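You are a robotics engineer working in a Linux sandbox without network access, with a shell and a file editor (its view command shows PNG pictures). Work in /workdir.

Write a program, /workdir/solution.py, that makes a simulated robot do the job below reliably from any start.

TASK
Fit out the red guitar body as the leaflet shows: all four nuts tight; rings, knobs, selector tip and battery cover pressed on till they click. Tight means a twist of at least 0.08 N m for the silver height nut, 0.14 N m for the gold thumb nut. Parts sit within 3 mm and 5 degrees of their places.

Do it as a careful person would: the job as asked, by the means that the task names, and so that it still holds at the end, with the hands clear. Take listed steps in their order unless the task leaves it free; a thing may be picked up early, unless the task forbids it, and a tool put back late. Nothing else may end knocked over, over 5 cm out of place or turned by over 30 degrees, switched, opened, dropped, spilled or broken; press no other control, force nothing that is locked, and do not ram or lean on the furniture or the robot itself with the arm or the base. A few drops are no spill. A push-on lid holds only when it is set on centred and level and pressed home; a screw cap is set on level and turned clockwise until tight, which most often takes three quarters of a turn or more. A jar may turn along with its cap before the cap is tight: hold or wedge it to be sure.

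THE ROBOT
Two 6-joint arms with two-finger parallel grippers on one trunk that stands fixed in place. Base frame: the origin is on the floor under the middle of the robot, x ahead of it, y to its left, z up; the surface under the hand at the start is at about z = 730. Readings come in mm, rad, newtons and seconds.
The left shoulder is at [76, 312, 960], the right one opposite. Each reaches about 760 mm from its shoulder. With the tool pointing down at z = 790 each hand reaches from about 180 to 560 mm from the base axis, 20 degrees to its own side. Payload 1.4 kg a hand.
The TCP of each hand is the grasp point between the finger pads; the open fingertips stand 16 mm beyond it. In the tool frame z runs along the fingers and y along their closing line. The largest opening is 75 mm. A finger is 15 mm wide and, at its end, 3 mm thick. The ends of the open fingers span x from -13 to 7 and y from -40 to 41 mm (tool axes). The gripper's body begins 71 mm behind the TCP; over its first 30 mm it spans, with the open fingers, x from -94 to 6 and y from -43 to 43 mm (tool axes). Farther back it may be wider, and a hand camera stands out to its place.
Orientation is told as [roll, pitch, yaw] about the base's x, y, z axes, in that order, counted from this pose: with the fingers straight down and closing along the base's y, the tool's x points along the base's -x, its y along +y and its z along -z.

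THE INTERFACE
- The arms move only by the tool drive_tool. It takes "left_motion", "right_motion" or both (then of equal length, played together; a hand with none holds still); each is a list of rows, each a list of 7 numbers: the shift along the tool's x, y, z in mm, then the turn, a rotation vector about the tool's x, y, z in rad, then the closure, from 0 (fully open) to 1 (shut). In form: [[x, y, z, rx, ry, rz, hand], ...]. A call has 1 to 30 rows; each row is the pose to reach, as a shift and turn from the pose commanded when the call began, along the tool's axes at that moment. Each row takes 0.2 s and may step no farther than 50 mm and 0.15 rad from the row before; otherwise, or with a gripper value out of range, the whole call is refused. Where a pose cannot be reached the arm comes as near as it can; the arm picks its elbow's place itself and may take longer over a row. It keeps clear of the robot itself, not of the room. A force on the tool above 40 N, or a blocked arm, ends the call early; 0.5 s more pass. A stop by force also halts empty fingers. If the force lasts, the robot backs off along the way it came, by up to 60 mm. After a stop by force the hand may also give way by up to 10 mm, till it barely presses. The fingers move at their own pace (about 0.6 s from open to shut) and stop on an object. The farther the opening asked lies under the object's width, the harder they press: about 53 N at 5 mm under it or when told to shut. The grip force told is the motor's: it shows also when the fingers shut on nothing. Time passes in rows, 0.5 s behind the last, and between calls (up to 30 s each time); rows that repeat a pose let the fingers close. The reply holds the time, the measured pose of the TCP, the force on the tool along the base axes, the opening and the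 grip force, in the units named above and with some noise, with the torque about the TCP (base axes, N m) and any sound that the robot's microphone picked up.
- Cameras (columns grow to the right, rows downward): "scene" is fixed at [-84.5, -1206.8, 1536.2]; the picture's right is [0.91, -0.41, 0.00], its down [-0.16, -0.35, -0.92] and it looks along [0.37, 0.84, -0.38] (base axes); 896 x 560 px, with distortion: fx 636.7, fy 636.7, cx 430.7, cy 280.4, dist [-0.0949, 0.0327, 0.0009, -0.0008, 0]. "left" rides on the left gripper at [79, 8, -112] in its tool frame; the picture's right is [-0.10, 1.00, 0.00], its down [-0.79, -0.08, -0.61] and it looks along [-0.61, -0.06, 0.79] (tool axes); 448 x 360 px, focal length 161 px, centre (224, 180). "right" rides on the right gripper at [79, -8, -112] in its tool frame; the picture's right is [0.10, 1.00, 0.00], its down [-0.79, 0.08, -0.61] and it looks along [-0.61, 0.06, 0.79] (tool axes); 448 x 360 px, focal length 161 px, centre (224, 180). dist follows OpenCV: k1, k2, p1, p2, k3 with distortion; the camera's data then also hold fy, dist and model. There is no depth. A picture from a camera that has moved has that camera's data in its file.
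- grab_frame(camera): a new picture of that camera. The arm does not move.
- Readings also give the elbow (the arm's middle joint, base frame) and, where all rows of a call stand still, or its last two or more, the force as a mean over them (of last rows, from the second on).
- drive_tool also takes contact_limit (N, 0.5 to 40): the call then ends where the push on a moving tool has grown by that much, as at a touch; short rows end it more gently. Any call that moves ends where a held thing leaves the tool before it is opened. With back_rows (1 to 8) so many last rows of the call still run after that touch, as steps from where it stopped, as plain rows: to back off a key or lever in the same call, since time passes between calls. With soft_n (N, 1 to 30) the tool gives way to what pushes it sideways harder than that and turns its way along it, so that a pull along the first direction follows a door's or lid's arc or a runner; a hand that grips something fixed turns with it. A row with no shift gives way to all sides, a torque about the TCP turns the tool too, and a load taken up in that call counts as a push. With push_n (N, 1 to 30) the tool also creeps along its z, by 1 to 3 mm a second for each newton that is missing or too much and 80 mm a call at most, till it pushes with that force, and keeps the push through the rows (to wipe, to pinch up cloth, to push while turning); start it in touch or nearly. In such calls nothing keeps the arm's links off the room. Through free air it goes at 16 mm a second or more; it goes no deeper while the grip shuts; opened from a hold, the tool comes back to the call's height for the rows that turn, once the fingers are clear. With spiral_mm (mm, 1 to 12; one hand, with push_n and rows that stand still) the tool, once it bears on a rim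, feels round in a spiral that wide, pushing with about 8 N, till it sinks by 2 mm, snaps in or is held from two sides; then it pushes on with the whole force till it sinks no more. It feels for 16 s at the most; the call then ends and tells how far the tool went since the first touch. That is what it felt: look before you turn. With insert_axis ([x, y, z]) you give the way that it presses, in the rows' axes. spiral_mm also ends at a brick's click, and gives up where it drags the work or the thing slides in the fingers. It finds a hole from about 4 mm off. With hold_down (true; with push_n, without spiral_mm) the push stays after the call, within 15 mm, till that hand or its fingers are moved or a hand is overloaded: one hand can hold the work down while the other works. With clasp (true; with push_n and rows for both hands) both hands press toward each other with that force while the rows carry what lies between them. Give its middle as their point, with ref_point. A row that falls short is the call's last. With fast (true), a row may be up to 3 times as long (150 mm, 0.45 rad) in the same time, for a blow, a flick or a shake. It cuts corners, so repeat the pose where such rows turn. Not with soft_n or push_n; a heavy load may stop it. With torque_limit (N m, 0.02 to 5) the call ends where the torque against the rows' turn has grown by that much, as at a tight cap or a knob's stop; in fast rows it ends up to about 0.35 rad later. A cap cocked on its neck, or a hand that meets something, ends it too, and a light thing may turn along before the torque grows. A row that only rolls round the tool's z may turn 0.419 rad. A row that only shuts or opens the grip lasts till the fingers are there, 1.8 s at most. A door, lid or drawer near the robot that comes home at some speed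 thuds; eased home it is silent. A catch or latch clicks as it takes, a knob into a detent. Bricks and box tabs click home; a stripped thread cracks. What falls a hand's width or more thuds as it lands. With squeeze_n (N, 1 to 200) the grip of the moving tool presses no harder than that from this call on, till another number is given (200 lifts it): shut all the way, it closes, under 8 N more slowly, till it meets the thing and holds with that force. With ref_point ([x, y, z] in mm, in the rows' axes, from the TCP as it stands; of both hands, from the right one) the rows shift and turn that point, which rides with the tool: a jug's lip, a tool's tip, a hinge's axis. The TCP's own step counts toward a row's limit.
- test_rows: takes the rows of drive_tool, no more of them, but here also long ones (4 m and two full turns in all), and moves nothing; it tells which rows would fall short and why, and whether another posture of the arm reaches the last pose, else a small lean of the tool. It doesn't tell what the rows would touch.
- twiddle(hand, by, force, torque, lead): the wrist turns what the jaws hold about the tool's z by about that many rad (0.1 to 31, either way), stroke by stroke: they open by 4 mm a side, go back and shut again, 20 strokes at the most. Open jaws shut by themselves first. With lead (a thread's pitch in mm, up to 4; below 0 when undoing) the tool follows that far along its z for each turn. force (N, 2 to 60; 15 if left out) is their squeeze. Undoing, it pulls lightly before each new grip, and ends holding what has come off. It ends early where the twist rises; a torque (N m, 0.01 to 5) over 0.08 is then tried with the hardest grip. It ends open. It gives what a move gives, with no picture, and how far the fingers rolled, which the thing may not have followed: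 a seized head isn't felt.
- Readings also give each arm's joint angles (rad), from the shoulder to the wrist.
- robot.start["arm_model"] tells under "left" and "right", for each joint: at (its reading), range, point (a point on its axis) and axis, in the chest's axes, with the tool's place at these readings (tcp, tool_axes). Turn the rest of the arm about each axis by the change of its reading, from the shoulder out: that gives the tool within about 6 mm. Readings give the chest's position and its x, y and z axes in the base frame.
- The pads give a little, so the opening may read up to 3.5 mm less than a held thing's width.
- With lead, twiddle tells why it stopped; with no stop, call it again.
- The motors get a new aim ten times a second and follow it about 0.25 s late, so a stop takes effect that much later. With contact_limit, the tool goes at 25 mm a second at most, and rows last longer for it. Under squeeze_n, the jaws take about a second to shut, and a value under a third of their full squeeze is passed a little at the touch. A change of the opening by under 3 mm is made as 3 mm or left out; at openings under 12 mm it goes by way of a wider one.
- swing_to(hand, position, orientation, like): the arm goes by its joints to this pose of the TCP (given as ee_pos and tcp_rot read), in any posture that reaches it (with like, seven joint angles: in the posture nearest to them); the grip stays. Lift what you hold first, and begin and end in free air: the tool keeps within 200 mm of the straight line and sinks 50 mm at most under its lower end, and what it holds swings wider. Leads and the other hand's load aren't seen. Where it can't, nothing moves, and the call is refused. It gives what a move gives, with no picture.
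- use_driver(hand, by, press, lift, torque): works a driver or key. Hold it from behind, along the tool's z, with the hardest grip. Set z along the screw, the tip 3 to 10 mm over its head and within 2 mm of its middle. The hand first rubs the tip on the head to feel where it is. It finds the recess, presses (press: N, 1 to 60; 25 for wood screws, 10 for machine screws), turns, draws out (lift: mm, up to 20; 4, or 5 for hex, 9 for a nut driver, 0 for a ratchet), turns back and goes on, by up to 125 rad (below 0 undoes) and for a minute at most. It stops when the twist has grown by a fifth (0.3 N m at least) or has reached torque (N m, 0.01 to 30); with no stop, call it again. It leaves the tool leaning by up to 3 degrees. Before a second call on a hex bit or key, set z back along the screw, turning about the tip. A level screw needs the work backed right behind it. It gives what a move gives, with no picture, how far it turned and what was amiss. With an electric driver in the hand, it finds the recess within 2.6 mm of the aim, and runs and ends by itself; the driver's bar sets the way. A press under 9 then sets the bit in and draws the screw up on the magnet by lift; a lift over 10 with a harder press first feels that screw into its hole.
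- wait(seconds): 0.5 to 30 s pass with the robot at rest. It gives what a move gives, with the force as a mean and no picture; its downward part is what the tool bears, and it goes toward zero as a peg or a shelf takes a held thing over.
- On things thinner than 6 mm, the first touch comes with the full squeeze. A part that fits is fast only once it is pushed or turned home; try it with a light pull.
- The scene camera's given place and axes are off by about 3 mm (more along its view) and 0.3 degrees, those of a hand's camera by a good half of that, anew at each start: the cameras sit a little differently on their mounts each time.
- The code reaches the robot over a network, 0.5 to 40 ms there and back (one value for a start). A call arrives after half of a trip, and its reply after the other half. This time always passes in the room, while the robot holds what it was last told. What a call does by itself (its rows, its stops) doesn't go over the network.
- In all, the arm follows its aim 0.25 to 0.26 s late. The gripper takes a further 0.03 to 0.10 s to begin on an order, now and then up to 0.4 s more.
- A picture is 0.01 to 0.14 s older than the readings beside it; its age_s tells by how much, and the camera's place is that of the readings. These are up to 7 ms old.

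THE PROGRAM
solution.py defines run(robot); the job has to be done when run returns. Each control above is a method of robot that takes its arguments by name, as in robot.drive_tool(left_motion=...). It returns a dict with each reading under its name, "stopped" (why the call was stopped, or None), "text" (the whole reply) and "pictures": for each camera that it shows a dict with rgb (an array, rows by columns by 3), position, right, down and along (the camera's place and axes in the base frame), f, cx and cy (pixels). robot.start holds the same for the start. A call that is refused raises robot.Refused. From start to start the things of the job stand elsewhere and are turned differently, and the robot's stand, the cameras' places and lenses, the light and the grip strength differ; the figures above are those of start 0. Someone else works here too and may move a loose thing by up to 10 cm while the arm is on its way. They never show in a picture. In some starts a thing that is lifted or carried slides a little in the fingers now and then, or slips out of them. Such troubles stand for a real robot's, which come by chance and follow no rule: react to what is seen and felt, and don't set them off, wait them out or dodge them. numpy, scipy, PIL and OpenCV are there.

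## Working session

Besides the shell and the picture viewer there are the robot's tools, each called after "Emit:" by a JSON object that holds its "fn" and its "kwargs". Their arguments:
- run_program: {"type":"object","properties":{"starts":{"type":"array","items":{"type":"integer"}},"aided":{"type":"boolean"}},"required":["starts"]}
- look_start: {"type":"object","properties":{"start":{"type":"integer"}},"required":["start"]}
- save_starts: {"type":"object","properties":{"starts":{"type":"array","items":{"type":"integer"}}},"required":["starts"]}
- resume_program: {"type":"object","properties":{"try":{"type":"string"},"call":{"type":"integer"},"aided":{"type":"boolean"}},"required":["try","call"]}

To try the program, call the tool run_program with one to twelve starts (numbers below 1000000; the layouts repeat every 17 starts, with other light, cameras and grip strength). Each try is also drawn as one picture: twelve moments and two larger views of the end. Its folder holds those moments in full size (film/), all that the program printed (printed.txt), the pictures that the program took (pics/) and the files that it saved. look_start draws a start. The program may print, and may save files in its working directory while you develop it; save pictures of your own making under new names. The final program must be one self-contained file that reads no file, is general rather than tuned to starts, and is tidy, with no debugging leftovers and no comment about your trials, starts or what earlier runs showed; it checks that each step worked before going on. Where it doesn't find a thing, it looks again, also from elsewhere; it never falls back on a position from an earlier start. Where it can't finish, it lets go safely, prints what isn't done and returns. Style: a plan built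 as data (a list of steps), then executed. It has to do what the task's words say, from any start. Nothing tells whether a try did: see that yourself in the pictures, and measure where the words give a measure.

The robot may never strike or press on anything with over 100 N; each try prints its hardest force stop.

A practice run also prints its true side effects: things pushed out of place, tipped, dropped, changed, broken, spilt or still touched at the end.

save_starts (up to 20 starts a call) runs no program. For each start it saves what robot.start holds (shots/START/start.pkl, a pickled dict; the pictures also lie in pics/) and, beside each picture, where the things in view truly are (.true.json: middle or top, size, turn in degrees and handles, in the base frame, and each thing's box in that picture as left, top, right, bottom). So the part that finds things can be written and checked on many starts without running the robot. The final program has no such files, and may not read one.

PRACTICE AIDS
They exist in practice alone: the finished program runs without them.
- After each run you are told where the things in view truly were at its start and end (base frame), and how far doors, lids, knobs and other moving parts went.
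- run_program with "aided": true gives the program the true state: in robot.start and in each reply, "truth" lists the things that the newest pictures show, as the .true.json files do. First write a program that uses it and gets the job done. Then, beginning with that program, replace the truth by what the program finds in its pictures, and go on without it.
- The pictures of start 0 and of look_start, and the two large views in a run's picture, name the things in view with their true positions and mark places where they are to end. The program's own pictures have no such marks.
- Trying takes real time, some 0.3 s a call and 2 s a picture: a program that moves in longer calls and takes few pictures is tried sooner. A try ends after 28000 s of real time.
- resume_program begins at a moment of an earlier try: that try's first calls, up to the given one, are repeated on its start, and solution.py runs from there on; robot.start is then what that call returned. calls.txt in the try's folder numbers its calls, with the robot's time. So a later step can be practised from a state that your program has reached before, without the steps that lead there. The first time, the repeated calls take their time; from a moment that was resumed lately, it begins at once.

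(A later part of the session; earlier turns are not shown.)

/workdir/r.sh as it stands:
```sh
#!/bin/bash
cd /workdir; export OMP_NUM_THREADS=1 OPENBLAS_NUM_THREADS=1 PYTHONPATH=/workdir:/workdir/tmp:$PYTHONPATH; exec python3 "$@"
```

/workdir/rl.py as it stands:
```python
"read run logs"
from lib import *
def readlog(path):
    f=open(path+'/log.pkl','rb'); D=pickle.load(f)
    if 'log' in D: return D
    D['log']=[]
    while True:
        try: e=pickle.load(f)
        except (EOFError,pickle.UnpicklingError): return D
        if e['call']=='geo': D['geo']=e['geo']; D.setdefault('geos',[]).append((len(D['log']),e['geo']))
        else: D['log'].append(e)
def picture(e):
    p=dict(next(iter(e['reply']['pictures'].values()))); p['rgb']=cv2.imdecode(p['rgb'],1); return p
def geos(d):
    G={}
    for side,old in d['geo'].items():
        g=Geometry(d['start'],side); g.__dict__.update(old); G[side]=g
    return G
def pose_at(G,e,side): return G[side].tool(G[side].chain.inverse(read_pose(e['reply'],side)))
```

```bash
cd /workdir && cat dev/25_kinds.py dev/20_shapes.py
```

```text
# ---------------------------------------------------------------- the parts and the ways to hold them

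FULL_OPENING = 75.0
ROUND = 24  # so many turns about its axis stand for all those of a round part
PAD = np.array([[7, 16], [-7, 16], [-22, -10], [7, -10]], float)  # a finger's inner face (x, z)
LEANS = 48  # steps of the fingers' direction about the closing line
SIGHTS = unit(np.array([rot(2.4 * i * Z) @ [np.sqrt(1 - z * z), 0, z] for i, z in enumerate(np.linspace(-1, 1, 200))]))


def hand_points():
    """Points on the hand, how each moves with the opening and with the camera's side, and which are the fingertips'."""
    finger = [(x, y, 16, 1) for x in (-7.5, -2.5, 2.5, 7) for y in (0, 2.5)]
    finger += [(x, y, z, 1) for back, outer, z in ((-10.5, 3.4, 11), (-13.5, 4, 6), (-17, 4.6, 0), (-22, 5.2, -7))
               for x in (back, 7) for y in (0, outer)]
    finger += [(x, y, z, 0) for back, outer, z in ((-36, 10, -21), (-50, 15, -35), (-92, 20, -50), (-92, 25, -64))
               for x, y in ((back, 0), (back, outer / 2), (back / 2, outer * 0.7), (8, 0), (8, outer))]
    points = [(x, side * y, z, side / 2, 0, tip) for x, y, z, tip in finger for side in (-1, 1)]
    body = [(x, -66) for x in (-94, -70, -45, -20, 8)] + [(-94, -101), (8, -101)]
    points += [(x, y, z, 0, 0, 0) for x, z in body for y in np.linspace(-44, 44, 6)]
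    camera = ((58, -108), (72, -98), (88, -104), (100, -120))
    points += [(x, y, z, 0, 1, 0) for x, z in camera for y in (-15, 0, 15)]
    points += [(-44 + x, y, z, 0, 0, 0) for z in (-150, -230) for x, y in circle(36, n=6)]
    points = np.array(points, float)
    return points[:, :3], points[:, 3:4] * Y, points[:, 4:5] * Y, points[:, 5].astype(int)


HAND, HAND_OPENS, HAND_CAMERA, HAND_TIP = hand_points()


def hand_at(width, camera_y=0.0):
    return HAND + HAND_CAMERA * camera_y + HAND_OPENS * np.asarray(width, float)[..., None, None]


@dataclass(eq=False)
class Pinch:
    """Two opposite sides of a part: the middle between them, the closing line, the width,
    and half of the line along which the pads should touch."""
    centre: tuple
    axis: np.ndarray
    width: float
    line: np.ndarray
    cost: float = 0.0
    final: bool = True  # whether the part can be fitted in this hold


@dataclass(eq=False)
class Kind:
    name: str
    shape: Shape
    pinches: list
    turns: int = 2  # how many turns about its z leave it the same
    two_sided: bool = False  # the same upside down
    topple: float = 0.0  # the slant (rad) from which it is sure to fall upright
    lies: tuple = (Z,)  # which of its axes may point up where it is found
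    rests: tuple = (Z,)  # and which when it is set down
    count: int = 1

    def __post_init__(self):
        self.corners = self.shape.corners()
        self.skin, self.facing = self.shape.skin(300)
        self.area = np.maximum(self.facing @ unit(np.ones(3)), 0).sum()
        self.round = self.turns == ROUND
        self.radius = np.linalg.norm(self.corners[:, :2], axis=1).max()
        self.girth = self.corners[:, :2].max(0).min()
        self.bottom, self.top = self.corners[:, 2].min(), self.corners[:, 2].max()
        alike = [rot(2 * np.pi * i / self.turns * Z) for i in range(self.turns)]
        self.alike = np.array([frame(R=R) for R in alike + [R @ rot(np.pi * Y) for R in alike if self.two_sided]])

    def edge_sights(self):
        """For each way to look at the part, which of its edge samples it does not hide itself."""
        e = self.shape.edges
        return np.array([~self.shape.blocks(e[:, :3] + 0.7 * (e[:, 6:9] + e[:, 9:12]), 170 * way) for way in SIGHTS])

    def edge_length(self):
        return np.mean([self.shape.seen_from(170 * way)[:, 13].sum() for way in SIGHTS[::10]])

    def nearest(self, pose, other):
        """Of the poses that leave the part lying as it does, the one nearest to the other."""
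        best = min(pose @ self.alike, key=lambda T: apart(T, other))
        return frame(pose[:3, 3], turn_onto(other[:3, 2], best[:3, 2]) @ other[:3, :3]) if self.round else best

    def pad_spots(self, pinch, R):
        """Where on the pads a pinch may lie, the best place for each height, with the length that they touch."""
        spots = np.array([[x, 0, z] for x in np.arange(-8, 14.0) for z in np.arange(0, 25.0)])
        across = cross(pinch.axis, unit(pinch.line))
        touch = np.linspace(-1, 1, 15)[:, None] * pinch.line + np.array([-2, 0, 2])[:, None, None] * across
        edges = np.roll(PAD, -1, 0) - PAD
        inward = unit(np.c_[-edges[:, 1], edges[:, 0]])
        on_pad = (touch @ R + spots[:, None, None])[..., ::2] @ inward.T - (PAD * inward).sum(1)
        lengths = np.clip(on_pad.min(-1) + 0.5, 0, 1).mean(-1) * 2 * np.linalg.norm(pinch.line)
        held = np.minimum(0.7 * lengths.min(1) + 0.3 * lengths.mean(1), 12) - 0.03 * np.abs(spots[:, 0] - 1)
        best = set()
        for up in self.lies:
            either_way = self.two_sided or self.round and not up[2]
            if abs(up @ pinch.axis) < 0.5 and abs(up @ R[:, 2]) > 0.3 and (either_way or up @ R[:, 2] < 0):
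                levels = (spots @ (up @ R) / max(1, self.top / 5)).round()
                best |= {np.where(levels == level, held, 0).argmax() for level in np.unique(levels[held > 2.5])}
        return [(spots[i], held[i]) for i in sorted(best)]

    def grasps(self):
        """The tool's poses in the part's frame, and for each its pinch, its lean and its cost."""
        poses, rows = [], []
        for (i, pinch), lean in itertools.product(enumerate(self.pinches), range(LEANS)):
            along = rot(2 * np.pi * lean / LEANS * pinch.axis) @ (-Z if abs(pinch.axis[2]) < 0.5 else X)
            R = np.c_[cross(pinch.axis, along), pinch.axis, along]
            for spot, held in self.pad_spots(pinch, R):
                T = frame(pinch.centre - R @ spot, R)
                if self.shape.gap(apply(T, hand_at(pinch.width + 2) + np.arange(-3, 3)[:, None, None] * Z)).min() > 0:
                    poses.append(T)
                    rows.append((i, lean, pinch.cost + 8 / held, pinch.width, pinch.final))
        pinch, lean, cost, width, final = np.array(rows).T
        return SimpleNamespace(poses=np.array(poses), pinch=pinch.astype(int), lean=lean.astype(int),
                               cost=cost, width=width, final=final > 0)

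    def toppled(self):
        """For each slant, and each grasp of the part held so aslant, the like grasp of the upright part."""
        g, steps, found = self.grasps, round(self.topple * LEANS / (2 * np.pi)), {}
        for step, j in itertools.product(range(-steps, steps + 1), range(len(g.cost))):
            R = rot(2 * np.pi * step / LEANS * g.poses[j, :3, 1])
            place = resting(self, R, self.bottom * Z) @ g.poses[j, :, 3]
            like = (g.pinch == g.pinch[j]) & (g.lean == (g.lean[j] + step) % LEANS)
            far = np.where(like, np.abs(g.poses[:, 2, 3] - place[2]), np.inf)
            found.setdefault(step, []).append(far.argmin() if like.any() else j)
        return found


def resting(kind, R, spot):
    """The pose in which a part that is turned so stands on a spot."""
    return frame(spot - (kind.corners @ R.T)[:, 2].min() * Z, R)


def wall_pinches(centre, axis, width, reach):
    along = cross(Z, axis)
    return [Pinch(centre * axis + s * along, side * axis, width, 4 * Z, 1, final=False)
            for s in (-reach, 0, reach) for side in (-1, 1)]


SIDES = (Z, X, -X)
PICKUP_PINCHES = [Pinch((0, 0, 3), X, 38, 10 * Z), Pinch((0, 0, 0), Y, 70, 12 * Z, 3),
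                  Pinch((0, 0, 0), Z, 26, 12 * X, 1, final=False)]
TAILPIECE = Kind("tailpiece", bar_shape(18, 102, 6.5, 41, 3.8),
                 [Pinch((0, y, 0), X, 18, 6.5 * Z, abs(y) / 15, final=abs(y) < 30) for y in (0, -22, 22, -44, 44)]
                 + [Pinch((0, 0, 0), Z, 13, 9 * X, 1, final=False)], lies=SIDES + (-Z,), rests=SIDES)
HEIGHT_NUT = Kind("height nut", nut_shape(9.9, 4, 2.7),
                  [Pinch((0, 0, 0), Y, 20, 4 * Z), Pinch((0, 0, 0), Z, 8, 8 * X, 1, final=False)],
                  ROUND, True, 0.55, lies=(Z, X), rests=(Z, X), count=2)
BRIDGE = Kind("bridge", bar_shape(14, 92, 5, 37, 3.3),
              [Pinch((0, y, 0), X, 14, 5 * Z, abs(y) / 15, final=abs(y) < 30) for y in (0, -20, 20, -40, 40)]
              + [Pinch((0, 0, 0), Z, 10, 7 * X, 1, final=False)], lies=SIDES + (-Z,), rests=SIDES)
THUMB_NUT = Kind("thumb nut", nut_shape(10.4, 6, 3.3),
                 [Pinch((0, 0, 0), Y, 21, 6 * Z), Pinch((0, 0, 0), Z, 12, 8 * X, 1, final=False)],
                 ROUND, True, 0.55, lies=(Z, X), rests=(Z, X), count=2)
SILVER_PICKUP, BLACK_PICKUP = (Kind(colour + " pickup", pickup_shape(), PICKUP_PINCHES, topple=0.4,
                                    lies=SIDES + (-Z,), rests=SIDES) for colour in ("silver", "black"))
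RING = Kind("ring", ring_shape(),
            [Pinch((0, 0, 0), X, 52, 4 * Z), *wall_pinches(41, Y, 10, 9), *wall_pinches(22.9, X, 6.2, 24)], count=2)
BATTERY = Kind("battery", battery_shape(),
               [Pinch((0, 0, 0), Y, 26, 8.5 * Z), Pinch((0, 0, 0), X, 48, 8.5 * Z, 1),
                Pinch((0, 0, 0), Z, 17, 12 * Y, 1, final=False)], topple=0.4, lies=(Z, Y, -Y, -Z), rests=(Z, Y, -Y))
SELECTOR = Kind("selector", selector_shape(),
                [Pinch((0, 0, 0.4), Y, 15, 4.1 * Z), Pinch((0, 0, 12), Y, 3.6, 7 * Z, 2.5),
                 Pinch((0, 0, -4.4), Y, 32, 4 * Z, 3, final=False)], ROUND, lies=(Z, np.array([0.897, 0, 0.442])))
PLATE = Kind("control plate", plate_shape(),
             [Pinch((x, 0, -0.3), Y, 30, 8 * X, abs(x) / 15, final=not x) for x in (0, -SHAFT_X, SHAFT_X)]
             + [Pinch((SHAFT_X, 0, 9), rot(turn * Z) @ X, 5.4, 5 * Z, 2, final=False) for turn in np.arange(8) * np.pi / 4],
             lies=(Z, Y, -Y), topple=0.3)
COVER = Kind("battery cover", cover_shape(),
             [Pinch((0, 0, 4), Y, 11.2, 5 * Z), Pinch((0, 0, 4), X, 33, 5 * Z, 0.5)], topple=0.4)
TIP = Kind("selector tip", tip_shape(), [Pinch((0, 0, -1.5), Y, 12, 7.5 * Z)], ROUND, topple=0.27,
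           lies=(Z, X), rests=(Z, X))
KNOB = Kind("knob", knob_shape(), [Pinch((0, 0, -1), Y, 21, 7 * Z), Pinch((0, 0, 0), Z, 17, 8 * X, 1, final=False)],
            ROUND, topple=0.4, lies=(Z, X, -Z), rests=(Z, X), count=2)
KINDS = [TAILPIECE, HEIGHT_NUT, BRIDGE, THUMB_NUT, SILVER_PICKUP, BLACK_PICKUP, RING, BATTERY, SELECTOR, PLATE,
         COVER, TIP, KNOB]


@dataclass(eq=False)
class Part:
    kind: Kind
    pose: np.ndarray
    seen_at: float = np.inf  # from how far its pose was found
    fitted: bool = False
    seat: np.ndarray = None  # where a fitted part would be without any play
    turned: float = 0.0  # how far a nut has been turned on its post
    twists: list = field(default_factory=list)  # what was read while it turned freely
    clicked: bool = False

    @property
    def place(self):
        return self.pose[:3, 3]

    @property
    def upright(self):
        return (abs(self.pose[2, 2]) if self.kind.two_sided else self.pose[2, 2]) > 0.9995

# ---------------------------------------------------------------- the things of the job (mm)

TABLE_Z, BOARD_Z, BODY_Z = 730.0, 742.0, 778.0
SHAFT_X = 27.6


def pickup_shape():
    side = rectangle(37.3, 69.1, corner=2)
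    shape = Shape().solid((side, -11), (side, 11.6), (rectangle(35.3, 67.1, corner=1), 12.6))
    shape.prism(rectangle(34, 66), -13, -11, weight=0).mark(rectangle(36.3, 68.1), 12.7, weight=0.5)
    for x in (-9, 9):
        for y in (np.arange(6) - 2.5) * 10.2:
            shape.mark(circle(2.5, x, y, 6), 13.6, weight=0.6)
    return shape


def bar_shape(width, length, half, y, bore):
    shape = Shape().prism(rectangle(width, length), -half, half)
    return shape.mark(circle(bore, 0, y, 10), half).mark(circle(bore, 0, -y, 10), half).rounded(0.15)


def plate_shape():
    shape = Shape().prism(rectangle(92, 30, corner=9), -2, 1.3)
    for x in (-SHAFT_X, SHAFT_X):
        shape.lathe((8.5, -16.5), (10, -15), (10, -2), x=x, weight=0.5).lathe((5.3, 1.3), (5.3, 3), x=x, weight=0)
        shape.lathe((2.7, 1.3), (2.7, 13.6), (1, 16.5), x=x, weight=1.5)
    return shape.rounded(-0.1)


def selector_shape():
    shape = Shape(2).lathe((8.6, -21), (8.6, -5), weight=0.6).lathe((16, -5), (16, -3.7))
    return shape.lathe((7.5, -3.7), (7.5, 4.5)).lathe((1.8, 4.5), (1.8, 18.5), (0.7, 20.5), weight=1.5)


def battery_shape():
    shape = Shape().prism(rectangle(44.8, 25.4, -1.5), -8.5, 8.5)
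    return shape.prism(rectangle(3, 18, 22.4), -3, 3, weight=0).rounded(0.35)


def ring_shape():
    outer, inner = rectangle(52, 92), rectangle(39.6, 72.1)
    shape = Shape()
    shape.edges = Shape().prism(outer, -4, 4).mark(inner, 4).mark(inner, -4).rounded(0.25).edges
    for i in range(4):
        shape.prism(np.array([outer[i - 1], outer[i], inner[i], inner[i - 1]]), -4, 4, weight=0)
    return shape


def nut_shape(r, half, bore):
    shape = Shape(2).lathe((r, -half), (r, half))
    return shape.mark(circle(bore, n=10), half).mark(circle(bore, n=10), -half, -1).rounded(0.15)


def knob_shape():
    shape = Shape(2).lathe((10.6, -7.9), (10, 5.3), (8.6, 8.4)).lathe((10, -8.5), (10, -7.9), weight=0)
    return shape.mark(circle(8.5), 8.5, weight=1.5).mark(circle(3.2, n=10), -8.5, -1, weight=0.3)


def tip_shape():
    dome = [(5.9 * np.cos(t), 5 + 4.6 * np.sin(t)) for t in (0, 0.45, 0.9, 1.35)]
    return Shape(1.5).lathe((6, -9.5), *dome).mark(circle(2.1, n=10), -9.5, -1)


def cover_shape():
    shape = Shape().prism(rectangle(66, 58, corner=2.7), -4, -0.9)
    return shape.prism(rectangle(33, 11.2), -0.9, 9, weight=0.4).prism(rectangle(56, 48), -9, -4, weight=0).rounded(0.3)


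def finger_shape(side):
    """One finger about the TCP, with its inner face at y = 0, and the outline that the camera sees."""
    def section(front, back, outer, outer_back):
        return np.array([[front, 0], [front, outer], [back, outer_back], [back, 0]]) * [1, side]
    waist = (section(7, -22, 5.2, 3), -7)
    shape = Shape(2).solid((section(7, -5, 2, 2), 15.5), waist, weight=0)
    shape.solid(waist, (section(8, -80, 26, 12), -64), weight=0)
    facing = unit(np.array([0.6, 0, -0.8]))
    for nodes in ([[8.1, 0.7, 13.7], [6.8, 4.2, 3.5], [6.8, 5.2, -7.5], [7.7, 20.4, -47.5]],
                  [[-3.7, -0.4, 13.7], [-17, -0.4, -1.5], [-49.5, 1.9, -37.5]]):
        nodes = np.array(nodes) * [1, side, 1]
        for a, b in zip(nodes, nodes[1:]):
            shape.line(a, b, facing, facing)
    return shape


FINGERS = {side: finger_shape(side) for side in (-1, 1)}
PALM = Shape().prism(rectangle(104, 96, -42), -101, -60, weight=0).lathe((34, -240), (34, -101), x=-44, weight=0)


def hand_pieces(width):
    return [(FINGERS[side], frame([0, side * width / 2, 0])) for side in (-1, 1)] + [(PALM, np.eye(4))]


# The guitar body's frame lies in its top face, with x toward the neck.
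OUTLINE = np.array([
    (-170, 0), (-167, 35), (-160, 66), (-144, 97), (-119, 118), (-91, 126), (-56, 124), (-35, 114), (-10, 97),
    (10, 90), (30, 88), (50, 93), (81, 104), (116, 108), (147, 102), (167, 90), (172, 77), (162, 60), (131, 50),
    (111, 35), (106, 19), (106, -22), (94, -48), (107, -73), (107, -94), (93, -106), (71, -109), (40, -100),
    (15, -90), (-5, -87), (-30, -92), (-56, -106), (-81, -123), (-111, -126), (-137, -117), (-154, -97),
    (-165, -63), (-169, -30)], float)
BOARD, TABLE = rectangle(850, 330, 3.2, -20.1), rectangle(1400, 470, 0, 15)
LEAFLET_X, LEAFLET_Y, LEAFLET_SLOPE = 240, 198, 3.0  # the room that the leaflet takes as it leans behind the board
TAIL_X, TAIL_Y, TAIL_TOP = -126.5, 41.0, 25.0
BRIDGE_X, BRIDGE_Y, BRIDGE_TOP = -79.3, 37.0, 21.0
PICKUP_X = (-28.5, 47.6)
PLATE_AT, BATTERY_AT, SELECTOR_AT = (-94.0, -83.1), (-88.5, 88.0), (65.7, -78.2)


def pocket_shapes():
    """Each pocket's rim, and the hollow under it."""
    def pocket(rim, depth, *hollows):
        hollow = Shape()
        for outline in hollows or [rim]:
            hollow.prism(outline, -depth, 1, weight=0)
        return Shape(3).mark(rim, 0, rim=True), hollow
    corner = np.array([[49.5, 27.4], [21.2, 27.4], [21.2, 48]]) / 2
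    half = np.vstack([corner, corner[::-1] * [-1, 1]])
    return {"silver pickup": pocket(rectangle(38.9, 70.9, PICKUP_X[0]), 14),
            "black pickup": pocket(rectangle(38.9, 70.9, PICKUP_X[1]), 14),
            "plate": pocket(rectangle(79.2, 21.7, *PLATE_AT), 17),
            "battery": pocket(np.vstack([half, -half]) + BATTERY_AT, 22.5,
                              rectangle(49.5, 27.4, *BATTERY_AT), rectangle(21.2, 48, *BATTERY_AT)),
            "selector": pocket(circle(9.5, *SELECTOR_AT, 16), 18)}


class Body(Shape):
    """The guitar body, which hides what lies behind it or in it, except through its pockets."""

    def __init__(self):
        super().__init__()
        x, y = OUTLINE.T
        for part in (x <= -30, (x >= -35) & (x <= 50), (x >= 30) & (y > 0), (x >= 40) & (x <= 107) & (y < 95)):
            self.prism(OUTLINE[part], BOARD_Z - BODY_Z, -0.5, weight=0)

    def blocks(self, points, eye):
        hidden = super().blocks(points, eye)
        under = points[hidden]
        crossing = under + (eye - under) * (-under[:, 2:] / (eye[2] - under[:, 2:]))
        hidden[hidden] = np.min([hollow.gap(crossing) for hollow in HOLLOWS], 0) > 0
        return hidden


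def posts_shape():
    shape = Shape(2)
    for x, y, top in ((TAIL_X, TAIL_Y, TAIL_TOP), (BRIDGE_X, BRIDGE_Y, BRIDGE_TOP)):
        for side in (-1, 1):
            shape.lathe((2.2, 0), (2.2, top - 1.5), (1, top), x=x, y=side * y)
    return shape


POCKETS = {name: rim for name, (rim, _) in pocket_shapes().items()}
HOLLOWS = [hollow for _, hollow in pocket_shapes().values()]
BODY, POSTS = Body(), posts_shape()
BODY_PLAY = spread([1.5, 1.5, 0.05], [1e-4, 1e-4, 0.008])  # how far the body shifts between its pegs
BOARD_EDGE = Shape(10).mark(BOARD, BOARD_Z - BODY_Z, weight=0.7)
LEAFLET = Shape().solid((rectangle(2 * LEAFLET_X, 100, 0, LEAFLET_Y + 50), TABLE_Z - BODY_Z),
                        (rectangle(2 * LEAFLET_X, 10, 0, LEAFLET_Y + 95), 280), weight=0)
FIXTURES = [(BODY, np.eye(4)), (LEAFLET, np.eye(4))]
```

```bash
cd /workdir && cat dev/55_plan.py dev/10_geom.py
```

```text
# ---------------------------------------------------------------- planning grasps

PEGS = [(-180, 10), (-145, -120), (2, -97), (88, -114)]
STANDS = [(247, -45, 16, 0), (322, -50, 8, 0)]  # x, y, radius, top
STOPS = [(330, 0), (350, 120), (350, -120), (400, 230), (400, -230), (430, 340), (430, -340)]  # in the base frame
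NEAREST = 295.0  # nothing is set down nearer to the robot than this
MOVE_COST = 5.0
LEAST_ROOM = 4.5  # how far each finger has to stand off a part before it closes
GRAZE = 1.5  # how far a grasp may eat into the margins if there is no better one
NUT_ROOM = 6.0  # how far each finger stands off a nut between strokes


class Ground:
    """The height of whatever the hand must keep off, as a map, and the tool poses that have failed."""

    CELL, CORNER, SIZE = 1.5, np.array([-690.0, -480.0]), (920, 560)

    def __init__(self, parts, failed=()):
        self.failed = failed
        self.map = np.full(self.SIZE[::-1], TABLE_Z - BODY_Z, np.float32)
        self.add(BOARD, BOARD_Z - BODY_Z)
        self.add(OUTLINE, 0)
        for body in (body for hollow in HOLLOWS for body in hollow.solids):
            self.add(body.corners[:, :2], body.corners[:, 2].min(), np.minimum)
        for x, y, r, top in [(x, y, 8, -12) for x, y in PEGS] + STANDS:
            self.add(circle(r, x, y), top)
        for y in range(LEAFLET_Y - 10, 300, 5):
            self.add(rectangle(2 * LEAFLET_X, 200, 0, y + 100), (y - LEAFLET_Y) * LEAFLET_SLOPE)
        for shape, T in [(POSTS, np.eye(4))] + [(part.kind.shape, part.pose) for part in parts]:
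            for body in shape.solids:
                points = apply(T, body.corners)
                self.add(points[:, :2], points[:, 2].max())
        self.eroded = cv2.erode(self.map, np.ones((3, 3), np.uint8))
        self.maps = np.array([cv2.dilate(self.map, cv2.getStructuringElement(cv2.MORPH_ELLIPSE, (n, n))) + margin
                              for n, margin in ((5, 1.5), (3, 0.8), (13, 4.0), (7, 0.8))])

    def cells(self, xy):
        return np.clip(((xy - self.CORNER) / self.CELL).round(), 0, np.subtract(self.SIZE, 1)).astype(np.int32)

    def add(self, points, top, merge=np.maximum):
        cells = cv2.convexHull(self.cells(points))[:, 0]
        (i, j), (k, m) = cells.min(0), cells.max(0) + 1
        window = self.map[j:m, i:k]
        inside = cv2.fillPoly(np.zeros(window.shape, np.uint8), [cells - [i, j]], 1) > 0
        window[inside] = merge(window[inside], top)

    def height(self, xy):
        cells = self.cells(xy)
        return self.map[cells[..., 1], cells[..., 0]]

    def floor(self, xy):
        """The height that surely bears a thing at these places."""
        cells = self.cells(xy)
        return self.eroded[cells[..., 1], cells[..., 0]]

    def clearance(self, geometry, poses, width):
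        """How far each pose of a hand that is open so wide stays above everything: with scant and with ample margins."""
        points = hand_at(width, geometry.mount[1, 3]) @ poses[:, :3, :3].transpose(0, 2, 1) + poses[:, None, :3, 3]
        i, j = self.cells(points[..., :2]).transpose(2, 0, 1)
        return np.array([(points[..., 2] - self.maps[HAND_TIP + ample, j, i]).min(1) for ample in (0, 2)])

    def opening(self, geometry, tool, width):
        """The widest useful opening round a part for which there is room."""
        widths = np.minimum(width + 2 * np.linspace(LEAST_ROOM, 9, 4), FULL_OPENING)
        above = np.minimum(self.clearance(geometry, np.array([tool] * len(widths)), widths)[0], 0)
        return widths[np.minimum.accumulate(above) >= above[0] - 0.3].max()

    def rests(self, kind, body):
        """Poses in which a part could be set down on the board, clear of other things and near the robot."""
        room = cv2.distanceTransform((self.map == BOARD_Z - BODY_Z).astype(np.uint8), cv2.DIST_L2, 3) * self.CELL
        xy = np.stack(np.meshgrid(*[np.arange(0, n, 4) for n in self.SIZE]), -1).reshape(-1, 2) * self.CELL + self.CORNER
        ahead = apply(body, at_height(xy, 0))[:, :2]
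        worth = np.where(ahead[:, 0] > NEAREST, 4 * np.minimum(room[::4, ::4].ravel(), kind.radius + 30), -np.inf)
        for i in {(worth - np.linalg.norm(ahead - anchor, axis=1)).argmax() for anchor in STOPS}:
            for up in kind.rests:
                for yaw in np.arange(1 if kind.round and up[2] else 8) * np.pi / (8 if up[2] else 4):
                    pose = resting(kind, rot(yaw * Z) @ turn_onto(up, Z), np.r_[xy[i], BOARD_Z - BODY_Z])
                    cells = self.cells(apply(pose, kind.shape.edges[:, :3])[:, :2])
                    if room[cells[:, 1], cells[:, 0]].min() > 6:
                        yield pose


def pose_costs(hand, ground, poses, width, drop=0.0, graze=GRAZE, spare=0.06, room=LEAST_ROOM, cant_limit=0.6):
    """What speaks against each tool pose (inf if it can't be taken), and how much higher it has to stay."""
    shape, T = poses.shape[:-2], poses.reshape(-1, 4, 4)
    width = np.broadcast_to(width, shape).ravel()
    cost, lift = np.full(len(T), np.inf), np.zeros(len(T))
    cant, tilt = np.abs(T[:, 2, 1]), np.arccos(np.clip(-T[:, 2, 2], -1, 1))
    i = np.flatnonzero((cant < cant_limit) & (tilt < 1.25))
    q = np.array([hand.geometry.rough_joints(frame(z * Z) @ T[i]) for z in (0, 30)])
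    slack = hand.chain.room(q).min(0)
    i, elbow, slack = i[slack > spare], q[0, slack > spare, 2], slack[slack > spare]
    openings = (width[i], np.minimum(width[i] + 2 * room, FULL_OPENING))
    scant, ample = np.min([ground.clearance(hand.geometry, T[i], w) for w in openings], 0)
    lift[i] = np.clip(-scant, 0, drop)
    short = np.maximum(-scant - drop, 0)
    total = 0.06 / np.minimum(slack, 0.3) + 1.5 * tilt[i] ** 2 + 6 * cant[i] ** 2 + 0.3 * lift[i] + 1.5 * short
    total += 0.3 / (elbow - 0.3) ** 2  # a straight arm is hard to steer finely
    total += 0.3 / (1 + np.maximum(scant, 0)) + 0.4 * np.clip(-ample - lift[i], 0, 4)
    for F in ground.failed:
        turned = (1 - np.abs(T[i, :3, 1] @ F[:3, 1])) / 0.1 + (1 - T[i, :3, 2] @ F[:3, 2]) / 0.03
        total += 2.5 * np.exp(-((T[i, :3, 3] - F[:3, 3]) ** 2).sum(1) / 20 ** 2 - turned)
    cost[i] = np.where(short <= graze, total, np.inf)
    return cost.reshape(shape), lift.reshape(shape)


def squared(kind, pose):
    """The same pose, but a round part is spun so that its y lies level."""
    if not kind.round or abs(pose[2, 2]) > 0.9999:
        return pose
    y = unit(cross(Z, pose[:3, 2]))
    return frame(pose[:3, 3], np.c_[cross(y, pose[:3, 2]), y, pose[:3, 2]])


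def grasp_costs(hands, ground, kind, pose, **limits):
    """The cost of each hand's each grasp of a part at this pose, and the tool's pose for it."""
    g = kind.grasps
    T = (squared(kind, pose) @ kind.alike)[:, None] @ g.poses
    cost = np.array([pose_costs(hand, ground, T, g.width, **limits)[0] for hand in hands])
    return cost.min(1), T[cost.argmin(1), np.arange(len(g.cost))]


@dataclass
class Move:
    """One pick and place: the hand, the tool's pose at the part, the width of the hold, and where the part goes."""
    hand: "Hand"
    tool: np.ndarray
    width: float
    target: np.ndarray
    final: bool


def plan_move(hands, ground, part, step, goal, taker=None, move_cost=MOVE_COST):
    """The first move of the cheapest way to bring a part to its goal, with stops on the board if need be."""
    kind, g = part.kind, part.kind.grasps
    take, tools = grasp_costs(hands, ground, kind, part.pose)
    take = take + g.cost + [[0 if taker in (None, hand) else 2] for hand in hands]
    leaning = np.arccos(np.clip(np.abs(g.poses[:, 2, 2]) if kind.two_sided else -g.poses[:, 2, 2], -1, 1))
    there = grasp_costs(hands, ground, kind, goal, drop=step.drop, graze=0.2)[0]
    onward = np.where(g.final, 1.5 * there + g.cost + (18 if step.clicks else 9) * leaning ** 2, np.inf)
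    ways = [(take + onward + (0 if part.upright else np.inf), None)]
    stops = []
    if np.isfinite(take.min()) and ways[0][0].min() > move_cost + 3:
        for pose in ground.rests(kind, hands[0].geometry.body):
            cost = grasp_costs(hands, ground, kind, pose)[0]
            aslant = np.min([cost[:, like] + 0.4 * abs(slant) for slant, like in kind.toppled.items()], 0)
            stops.append((pose, cost + g.cost, aslant if pose[2, 2] > 0.9 else cost + 3))
        between = np.full_like(onward, np.inf)
        for _ in range(4 if stops else 0):
            totals = np.array([put + (again + (np.minimum(onward, between) if pose[2, 2] > 0.9 else between)).min()
                               for pose, again, put in stops]) + move_cost
            between = totals.min(0)
            ways.append((take + between, totals.argmin(0)))
    cost, which = min(ways, key=lambda way: way[0].min())
    say(f"    plan {cost.min():.1f} take {take.min():.1f} onward {onward.min():.1f} stops {len(stops)}")
    if not np.isfinite(cost.min()):
        return None
    h, j = np.unravel_index(cost.argmin(), cost.shape)
    return Move(hands[h], tools[h, j], g.width[j], goal if which is None else stops[which[h, j]][0], which is None)


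def plan_stroke(hands, ground, nut):
    """The hand, the tool's first pose and the angle of the best stroke that turns a nut clockwise."""
    g, best = nut.kind.grasps, (np.inf, None)
    tools = (nut.seat @ nut.kind.alike[:ROUND])[::-1, None] @ g.poses
    for hand in hands:
        worst = cost = pose_costs(hand, ground, tools, g.width, graze=0.2, spare=0.08, room=NUT_ROOM)[0]
        for steps in range(1, ROUND // 2 + 1):
            worst = np.maximum(worst, np.roll(cost, -steps, 0))
            total = worst + 1.5 * g.cost + 12 / steps
            if total.min() < best[0]:
                best = (total.min(), (hand, tools[np.unravel_index(total.argmin(), total.shape)], 2 * np.pi * steps / ROUND))
    return best[1]


def top_of(part, side=np.zeros(3)):
    """A point on a part's top face, as near to its middle (shifted to this side) as may be."""
    points, normals = apply(part.pose, part.kind.skin), unit(part.kind.facing) @ part.pose[2, :3]
    points = points[normals > normals.max() - 0.1]
    points = points[part.kind.shape.gap(apply(inv(part.pose), points + 6 * Z)) > 3]
    far = np.linalg.norm((points - part.place - side)[:, :2], axis=1)
    first = points[(far - 0.5 * points[:, 2]).argmin()]
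    return points[np.linalg.norm(points - first, axis=1) < 6].mean(0)


def plan_touch(hands, ground, point, shift=np.zeros(3)):
    """The cost, the hand and the tool's pose with which shut fingers best touch a point and follow it by a shift."""
    best, tips = (np.inf, None, None), np.array([[-7.5, 0, 16], [0, 0, 16], [7, 0, 16]])
    for hand in hands:
        axis, tools = unit(cross(point - hand.shoulder, Z)), []
        for lean, aside, yaw in itertools.product(np.arange(0, 1.1, 0.17), (-0.5, 0, 0.5), np.arange(16) * np.pi / 8):
            R = rot(lean * rot(aside * Z) @ axis) @ rot(yaw * Z) @ DOWN
            tools.append(frame(point - R @ tips[(tips @ R[2] + [0.5, 0, 0.5]).argmin()], R))
        cost = np.max([pose_costs(hand, ground, frame(shift * share + Z) @ np.array(tools), 0.0, room=0, cant_limit=0.9)[0]
                       for share in ((0, 0.25, 0.5, 0.75, 1) if shift.any() else (0,))], 0)
        best = min(best, (cost.min(), hand, tools[cost.argmin()]), key=lambda entry: entry[0])
    return best


def plan_slide(hands, ground, part):
    """The shift by which a part that can't be taken where it lies is best slid over the bench, or None."""
    best, point, skin = (np.inf, None), top_of(part), apply(part.pose, part.kind.skin)
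    for length, heading in itertools.product((6, 11, 20, 40, 70, 150), np.arange(12) * np.pi / 6):
        shift = length * rot(heading * Z) @ X
        swept, end = skin + np.linspace(0, 1, 12)[1:, None, None] * shift, part.place + shift
        brink = min((end[:2] - TABLE.min(0)).min(), (TABLE.max(0) - end[:2]).min())
        if brink > 12 and (ground.floor(swept[..., :2]) < swept[..., 2] + 2).all():
            take = (grasp_costs(hands, ground, part.kind, frame(shift) @ part.pose)[0] + part.kind.grasps.cost).min()
            cost = min(take, 10 + min(np.linalg.norm(end - hand.shoulder) for hand in hands) / 15) + length / 60
            cost += 40 / brink
            if cost < best[0]:
                cost += plan_touch(hands, ground, point, shift)[0]
                best = min(best, (cost, shift), key=lambda entry: entry[0])
    return best[1]
import base64
import contextlib
import functools
import io
import itertools
import re
import zlib
from dataclasses import dataclass, field
from types import SimpleNamespace

import cv2
import numpy as np
from scipy.spatial import ConvexHull
from scipy.spatial.transform import Rotation

# ---------------------------------------------------------------- geometry

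X, Y, Z = np.eye(3)
DOWN = np.diag([-1.0, 1.0, -1.0])  # tool axes with the fingers straight down


def unit(v):
    return v / (np.linalg.norm(v, axis=-1, keepdims=True) + 1e-12)


def cross(a, b):
    i, j = [1, 2, 0], [2, 0, 1]
    return a[..., i] * b[..., j] - a[..., j] * b[..., i]


def rot(vector):
    return cv2.Rodrigues(np.array(vector, float))[0]


def rotvec(R):
    return cv2.Rodrigues(np.ascontiguousarray(R, float))[0].ravel()


def frame(p=(0, 0, 0), R=np.eye(3)):
    T = np.eye(4)
    T[:3, :3], T[:3, 3] = R, p
    return T


def inv(T):
    return frame(-T[:3, :3].T @ T[:3, 3], T[:3, :3].T)


def apply(T, points):
    return np.asarray(points, float) @ T[:3, :3].T + T[:3, 3]


def nudge(T, twist):
    """T shifted by twist[:3] and turned about its own origin by twist[3:], in world axes."""
    return frame(T[:3, 3] + twist[:3], rot(twist[3:]) @ T[:3, :3])


def twist_to(T, goal):
    return np.r_[goal[:3, 3] - T[:3, 3], rotvec(goal[:3, :3] @ T[:3, :3].T)]


def apart(a, b, lever=50.0):
    """How far two poses differ, with turns counted at this lever."""
    return np.linalg.norm(twist_to(a, b) * np.repeat([1, lever], 3))


def levelled(T, height):
    """T without its tilt, at this height."""
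    return frame([*T[:2, 3], height], rot(np.arctan2(T[1, 0], T[0, 0]) * Z))


def carry(origin, other):
    """The matrix that turns a twist about one origin into the same motion about another."""
    M = np.eye(6)
    M[:3, 3:] = cross(np.eye(3), other - origin).T
    return M


def raised(T, height):
    return frame(T[:3, 3] + height * Z, T[:3, :3])


def about(centre, turn):
    """A turn about the upright line through a point."""
    return frame(centre, rot(turn * Z)) @ frame(-centre)


def angle(a, b):
    return float(np.arccos(np.clip(unit(a) @ unit(b), -1, 1)))


def turn_onto(a, b):
    """The least rotation that takes direction a to direction b."""
    axis = cross(a, b)
    if np.linalg.norm(axis) < 1e-9:
        axis = cross(a, X if abs(a[0]) < 0.9 else Y)
    return rot(unit(axis) * angle(a, b))


def spread(shift, turn):
    """A diagonal pose covariance from standard deviations in mm and rad."""
    return np.diag(np.r_[np.broadcast_to(shift, 3), np.broadcast_to(turn, 3)] ** 2.0)


def in_axes(R, cov):
    """A pose covariance that is given in a frame's own axes, in the world's."""
    M = np.kron(np.eye(2), R)
    return M @ cov @ M.T


def circle(r, x=0.0, y=0.0, n=24):
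    t = np.arange(n) * 2 * np.pi / n
    return np.c_[x + r * np.cos(t), y + r * np.sin(t)]


def rectangle(length, width, x=0.0, y=0.0, corner=0.0):
    signs = np.array([[1, 1], [-1, 1], [-1, -1], [1, -1]])
    centres = signs * [length / 2 - corner, width / 2 - corner] + [x, y]
    if not corner:
        return centres
    t = np.arange(4)[:, None] * np.pi / 2 + np.linspace(0, np.pi / 2, 4)
    return (centres[:, None] + corner * np.stack([np.cos(t), np.sin(t)], -1)).reshape(-1, 2)


def at_height(outline, z):
    return np.c_[outline, np.full(len(outline), float(z))]


class Solid:
    """A convex body: its corners and its bounding planes."""

    def __init__(self, points):
        self.hull = ConvexHull(points)
        self.corners = np.asarray(points, float)[self.hull.vertices]
        self.planes = np.unique(self.hull.equations.round(5), axis=0)
        self.middle = self.corners.mean(0)
        self.radius = np.linalg.norm(self.corners - self.middle, axis=1).max()

    def blocks(self, points, eye):
        """Which lines of sight from the eye to these points pass through the body."""
        a = points @ self.planes[:, :3].T + self.planes[:, 3]
        b = (self.planes[:, :3] @ eye + self.planes[:, 3]) - a
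        t = -a / np.where(np.abs(b) < 1e-9, 1e-9, b)
        enter = np.where(b < 0, t, 0).max(1)
        leave = np.where(b >= 0, t, 1).min(1)
        return (leave - enter) * np.linalg.norm(eye - points, axis=1) > 0.5

    def gap(self, points):
        """A lower bound of each point's distance from the body; negative inside."""
        return (points @ self.planes[:, :3].T + self.planes[:, 3]).max(-1)


class Shape:
    """Convex solids, and samples along the edges that a picture of them may show.

    A sample is a row: point, direction, the normals of the two faces, whether it shows
    only as an outline, weight, and whether it is a pocket's rim (dark inside).
    """

    def __init__(self, step=2.5):
        self.step, self.solids, self.edges = step, [], np.zeros((0, 15))

    def line(self, a, b, n1, n2, smooth=False, weight=1.0, rim=False):
        length = np.linalg.norm(b - a)
        n = max(1, round(length / self.step))
        points = a + (b - a) * ((np.arange(n) + 0.5) / n)[:, None]
        rest = np.r_[unit(b - a), n1, n2, smooth, weight * length / n / self.step, rim]
        self.edges = np.vstack([self.edges, np.c_[points, np.tile(rest, (n, 1))]])
        return self

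    def solid(self, *layers, weight=1.0):
        """Add the convex hull of (outline, height) layers."""
        body = Solid(np.vstack([at_height(*layer) for layer in layers]))
        self.solids.append(body)
        hull = body.hull
        for i, j in np.ndindex(hull.neighbors.shape):
            k = hull.neighbors[i, j]
            n1, n2 = hull.equations[i, :3], hull.equations[k, :3]
            if weight and k > i and n1 @ n2 < 0.9999:
                a, b = hull.points[np.delete(hull.simplices[i], j)]
                self.line(a, b, n1, n2, n1 @ n2 > 0.6, weight)
        return self

    def prism(self, outline, low, high, weight=1.0):
        return self.solid((outline, low), (outline, high), weight=weight)

    def lathe(self, *profile, x=0.0, y=0.0, weight=1.0):
        """Add a turned body from (radius, height) pairs."""
        n = 24 if max(r for r, _ in profile) > 4 else 12
        return self.solid(*[(circle(r, x, y, n), z) for r, z in profile], weight=weight)

    def mark(self, outline, z, side=1, weight=1.0, rim=False):
        """Add a closed line on a face that looks up (side 1) or down (side -1)."""
        points = at_height(outline, z)
        for a, b in zip(points, np.roll(points, -1, 0)):
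            self.line(a, b, side * Z, side * Z, False, weight, rim)
        return self

    def rounded(self, inset):
        """Draw the edges in a little, as they show on a body whose edges are rounded."""
        n1, n2 = self.edges[:, 6:9], self.edges[:, 9:12]
        alike = (n1 * n2).sum(1, keepdims=True)
        self.edges[:, :3] -= inset * (n1 + n2) / (1 + alike) * (alike < 0.9999)
        return self

    def corners(self):
        return np.vstack([body.corners for body in self.solids])

    def skin(self, n):
        """About n even samples of the surface: points, and normals as long as the area that each stands for."""
        faces = np.vstack([body.hull.points[body.hull.simplices] for body in self.solids])
        normals = np.vstack([body.hull.equations[:, :3] for body in self.solids])
        area = np.cumsum(np.linalg.norm(cross(faces[:, 1] - faces[:, 0], faces[:, 2] - faces[:, 0]), axis=1)) / 2
        k = np.arange(n)[:, None] + 0.5
        i = np.searchsorted(area, k[:, 0] / n * area[-1])
        u, v = np.sqrt(k * 0.7549 % 1), k * 0.5698 % 1
        points = (1 - u) * faces[i, 0] + u * (1 - v) * faces[i, 1] + u * v * faces[i, 2]
        outside = self.gap(points + 0.3 * normals[i]) > 0
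        return points[outside], normals[i][outside] * area[-1] / n

    def blocks(self, points, eye):
        hidden = np.zeros(len(points), bool)
        for body in self.solids:
            near = np.linalg.norm(cross(unit(points - eye), body.middle - eye), axis=1) < body.radius
            hidden[near] |= body.blocks(points[near], eye)
        return hidden

    def gap(self, points):
        return np.min([body.gap(points) for body in self.solids], 0)

    def seen_from(self, eye):
        """The edge samples that an eye at this place in the shape's own frame can see."""
        e = self.edges
        sight = unit(eye - e[:, :3])
        f1, f2 = (sight * e[:, 6:9]).sum(1), (sight * e[:, 9:12]).sum(1)
        e = e[np.where(e[:, 12] > 0, f1 * f2 < 0, np.maximum(f1, f2) > 0.12)]
        return e[~self.blocks(e[:, :3] + 0.5 * (e[:, 6:9] + e[:, 9:12]), eye)]

    def outline_only(self):
        shape = Shape()
        shape.edges = self.edges
        return shape
```

```bash
cd /workdir && cat exp/rec.py exp/full.py exp/late.py build.py; cat tmp/cap.py tmp/loads.py tmp/insp.py; grep -h -o "heard:[^|]*" runs/028_start*/say.txt | sort | uniq -c | sort -rn | head -20
```

```text
import pickle, time, traceback, collections
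LOG = collections.deque(maxlen=40); SEEN = {}; OUT = []
np.set_printoptions(suppress=True, precision=1, linewidth=200)
class TimeUp(BaseException): pass
def record(entry):
    if not OUT: OUT.append(open('log.pkl', 'wb'))
    LOG.append(entry); pickle.dump(entry, OUT[0])
class Rec:
    "records every call"
    def __init__(s, robot):
        s.r, s.start, s.Refused, s.n, s.truth, s.t = robot, robot.start, robot.Refused, 0, robot.start.get('truth'), 0
        record(dict(call='start', start=robot.start))
    def __getattr__(s, name):
        def call(**kw):
            if time.time() - T0 > CAP: raise TimeUp
            rep = getattr(s.r, name)(**kw); s.n += 1; s.t = rep.get('t', s.t)
            if rep.get('truth'): s.truth = rep['truth']
            keep = dict(rep)
            if name == 'grab_frame':
                for t in rep.get('truth') or []: SEEN[(t['name'], tuple(np.round(np.array(t['centre']) / 8)))] = t
            else: keep.pop('truth', None)
            if keep.get('pictures'): keep['pictures'] = {c: {**p, 'rgb': cv2.imencode('.png', np.ascontiguousarray(p['rgb']), [cv2.IMWRITE_PNG_COMPRESSION, 1])[1]} for c, p in keep['pictures'].items()}
            record(dict(n=s.n, call=name, args=kw, reply=keep))
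            return rep
        return call
def note(**kw):
    if kw.get('tag') == 'text':
        if 'heard' in kw['text']: say('    ' + kw['text'][kw['text'].index('heard'):][:60])
    else: record(dict(call='note', **kw))
def dump(robot, hands):
    record(dict(call='geo', geo={h.side: {k: v for k, v in h.geometry.__dict__.items() if k != 'chain'} for h in hands})); OUT[0].flush()
CAP = 3600; T0 = time.time(); real_run = run; BENCH = []
_init = Bench.__init__
def _new(self, robot): _init(self, robot); BENCH.append(self)
Bench.__init__ = _new
NAMES = {'black guitar pickup': BLACK_PICKUP, 'silver guitar pickup': SILVER_PICKUP, 'silver guitar bridge': BRIDGE, 'gold tailpiece': TAILPIECE, 'silver control plate': PLATE, 'pickup selector': SELECTOR, 'blue preamp battery': BATTERY, 'cream pickup ring': RING, 'silver height nut': HEIGHT_NUT, 'gold thumb nut': THUMB_NUT, 'black control knob': KNOB, 'orange selector tip': TIP, 'black battery cover': COVER}
def say(text): open('say.txt', 'a').write(text + '\n'); note(tag='say', text=text)
def extra(text): return ' | '.join(l for l in text.split('\n') if not l.startswith(('left_', 'right_', 'chest', 'head', 't:', 'left joints', 'right joints', 'truth')))[:300]
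def reading(hand):
    r = hand.reply; s = hand.side
    return 'z %.1f F %s w %.1f' % (hand.pose[2, 3], r[s + '_ft_force'], hand.width)
def _true(hand, part):
    b = hand.geometry.body; B = frame([1.35, .9, 0]) @ inv(frame([467 + 50 * round((b[0, 3] - 467) / 50), 42 + 50 * round((b[1, 3] - 42) / 50), 778], rot(-np.pi / 2 * Z)))
    ts = [(apply(B, t['centre']), t) for t in hand.robot.truth or [] if NAMES.get(t['name']) is part.kind]
    return min(ts, key=lambda a: np.linalg.norm(a[0] - part.place)) if ts else (None, None)
def against_truth(hand, part):
    p, t = _true(hand, part)
    return '' if t is None else 'err %s trueT %s' % (part.place - p, t.get('tilt'))
def truth_only(hand, part):
    if not hand.robot.start.get('truth'): return ''
    p, t = _true(hand, part)
    return '' if t is None else 'true %s yaw %s T %s' % (p, t['yaw'], t.get('tilt'))
def known_parts(bench):
    seen = SEEN; dump(None, bench.hands)
    h = bench.hands[0]; keep = h.robot.truth; h.robot.truth = list(seen.values()); out = []
    for p in bench.parts:
        q, t = _true(h, p)
        if t is not None and np.linalg.norm(q - p.place) > 8: out.append('%s off %.0f' % (p.kind.name, np.linalg.norm(q - p.place)))
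    h.robot.truth = keep
    return 'body %s known %d %s' % (h.geometry.body[:2, 3], len(bench.parts), out)
def run(robot):
    robot = Rec(robot)
    try: real_run(robot)
    except Exception: say(traceback.format_exc()); print('CRASH')
    except TimeUp: say('TIME UP'); print('TIME UP')
    say('end t %.0f call %d real %.0f cpu %.0f' % (robot.t, robot.n, time.time() - T0, time.process_time()))
    dump(robot, BENCH[0].hands)
def last_stroke():
    e = [e for e in LOG if e['call'] == 'drive_tool'][-1]; r = e['reply']; side = 'left' if 'left_motion' in e['args'] else 'right'
    return 'Tz %s F %s' % (r[side + '_wrist_torque'][2], r[side + '_ft_force'])
def last_stop():
    for e in list(LOG)[::-1][:14]:
        if e['call'] == 'drive_tool' and (e['reply']['stopped'] or 'out of reach' in e['reply']['text']): return extra(e['reply']['text'])
    return ''
FAILED, BUGS = [], []
_do_step = do_step
def do_step(bench, step):
    robot = bench.hands[0].robot
    say(f"{step.kind.name} t {robot.t:.0f} call {robot.n} real {time.time() - T0:.0f} cpu {time.process_time():.0f}"); dump(robot, bench.hands)
    if step.on in FAILED: return
    try: return _do_step(bench, step)
    except Trouble as error: say(f'  FAILED {error}'); print('FAILED', step.kind.name)
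    except Exception:
        say('  BUG ' + traceback.format_exc()[-700:]); print('BUG', step.kind.name); BUGS.append(1)
        if len(BUGS) > 1: raise
        with contextlib.suppress(Trouble): bench.recover()
    FAILED.append(step.kind)
CAP = 1900
del PLAN[:6]
import glob,sys
def source(extra=()):
    return ''.join(open(f).read() for f in sorted(glob.glob('/workdir/dev/[0-9][0-9]_*.py'))+list(extra))
if __name__=='__main__':
    open('/workdir/solution.py','w').write(source(sys.argv[1:]))
"cap.py RUN..: replay and store the inputs of every examine -> data/ex_RUN.pkl"
from replay import *
sys.path.insert(0,'/workdir')
for run in sys.argv[1:]:
    out=[]
    def hook(g):
        B=g['Bench']; old=B.examine; look=g['Hand'].look
        def look2(self):
            v=look(self); v.n=g['FAKE'].calls[g['FAKE'].i-1]['n']; v.width=self.width; v.side=self.side; return v
        g['Hand'].look=look2; g['CAP']=1e9
        def examine(self,part,views,ground):
            spot=part.place.copy(); r=old(self,part,views,ground); p,t=g['_true'](self.busy,part)
            out.append(dict(kind=part.kind.name,spot=spot,views=[dict(n=v.n,pose=v.pose,tool=v.tool,width=v.width,side=v.side) for v in views],shown=bool(r),pose=part.pose,true=p,t=t,parts=[(o.kind.name,o.pose,o.fitted) for o in self.parts if o is not part]))
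            return r
        B.examine=examine
    try: replay(run,10**6,hook)
    except BaseException as e: print(run,'ended',repr(e)[:100])
    pickle.dump(out,open(f'/workdir/data/ex_{run}.pkl','wb')); print(run,len(out),flush=True)
"loads.py RUN: in-hand fits with big moves or errors"
from rl import *; import re
for run in sys.argv[1:]:
    d=readlog('/workdir/runs/'+run); n=0; last=None; prev=''
    for e in d['log']:
        if e['call']!='note': n=e['n']
        if e.get('tag')=='load': last=e
        if e.get('tag')=='say' and e['text'].startswith('  width') or e.get('tag')=='say' and 'final' in e['text']: prev=''
        if e.get('tag')=='say' and e['text'].startswith('    load'):
            m=re.search(r'moved (\S+) err \[(.*)\] trueT (\S+)',e['text'])
            if not m: continue
            err=np.array(m[2].split(),float); T=np.degrees(angle(last['pose'][:3,2],Z)); dT=min(abs(T-float(m[3])),abs(180-T-float(m[3])))
            if float(m[1])>2.3 or np.abs(err).max()>2.5 or dT>4.5: print(run[9:],n,last['kind'][:13],' '.join(e['text'].split()[1:]),'estT %.0f'%T,'twist',(last['twist']*[1,1,1,57,57,57]).round(0))
import re,glob,collections
out=collections.defaultdict(list)
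for f in sorted(glob.glob('/workdir/runs/02[3-9]_*/say.txt')+glob.glob('/workdir/runs/03*/say.txt')):
    fresh=False
    for l in open(f):
        if not l.startswith(' '): step=l.split(' t ')[0]
        if 'fitting at' in l: fresh=True
        if 'inspect' in l and fresh:
            fresh=False; m=re.search(r'true \[(.*)\] yaw (\S+) T (\S+)',l)
            if m: out[step].append('%s/%s'%(m[1].split()[2].rstrip('.'),m[3]))
for k,v in out.items(): print(k,dict(collections.Counter(v)))
     32 heard: snap
     24 heard: snap 
      1 heard: pop 
```

```bash
cd /workdir && cat > tmp/heard.py <<'E'
from rl import *; import re,collections,glob
C=collections.Counter()
for run in ['028_start85','028_start99','028_start111','028_start86']:
    d=readlog('/workdir/runs/'+run)
    for e in d['log']:
        if e['call'] not in('note','start','geo') and 'heard' in e['reply'].get('text',''):
            t=e['reply']['text']; i=t.index('heard'); C[(e['call'],repr(t[i:i+40]), repr(e['reply'].get('heard')))]+=1
print(C)
E
./r.sh tmp/heard.py; grep -h -B6 -A6 "heard: pop" runs/028_start*/say.txt | cut -c1-170; cat tmp/cap.log; tail -2 tmp/net4.log
```

```text
Counter({('drive_tool', "'heard: snap'", "'snap'"): 12, ('drive_tool', "'heard: snap\\nstops so far: 1'", "'snap'"): 4, ('drive_tool', "'heard: snap\\nstops so far: 1\\nstopped in r'", "'snap'"): 2, ('drive_tool', "'heard: snap\\nstops so far: 5'", "'snap'"): 2, ('drive_tool', "'heard: snap\\nstops so far: 6'", "'snap'"): 1, ('drive_tool', "'heard: pop\\nstops so far: 1'", "'pop'"): 1})
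    load 0.48 value -0.27 gain 0.14 moved 0.6 
  dab 12 aim [ 0.8 -1.2] top 0.8 landed [-0.4 -0.2  0.2] now [-2.2  2.  -0.6]
    load 0.53 value -0.14 gain 0.02 moved 0.5 
    heard: snap | stops so far: 1
  dab 13 aim [ 0.8 -1.5] top 0.8 landed [-3.   3.4  3.9] now [-5.   4.9  4.8]
    load 0.54 value 0.01 gain -0.02 moved 0.6 
    heard: pop | stops so far: 1
  dab 14 aim [ 0.8 -1.5] top 2.8 landed [-0.8 -1.6  0.5] now [-1.8 -1.7  0.2]
  sink left 0.0 z 20.4 F [-9.9, -6.5, 3.5] w 30.8
selector tip t 1398 call 578 real 1112 cpu 95
  seen [0.87] [0.88] [ 294.4 -216.5  -41.2] T81 err [0.1 0.6 0.8] trueT 86
    plan 12.1 take 1.0 onward 2.2 stops 63
  seen [0.75, 0.45] [0.8, 0.73] [ 294.3 -216.5  -42. ] T90 err [-0.   0.6  0. ] trueT 86
FAILED ring
The guitar is fitted out.
028_start85 46
FAILED control plate
The guitar is fitted out.
028_start88 75
100 8s loss 0.0695 up 0.132 [0.99 0.8  0.54 0.84 0.72 0.89 0.89 0.77 0.84 0.67 0.75 0.8  0.54 0.68]
1000 78s loss 0.2544 up 0.156 [0.98 0.73 0.41 0.68 0.54 0.79 0.84 0.59 0.46 0.61 0.63 0.38 0.29 0.56]
```

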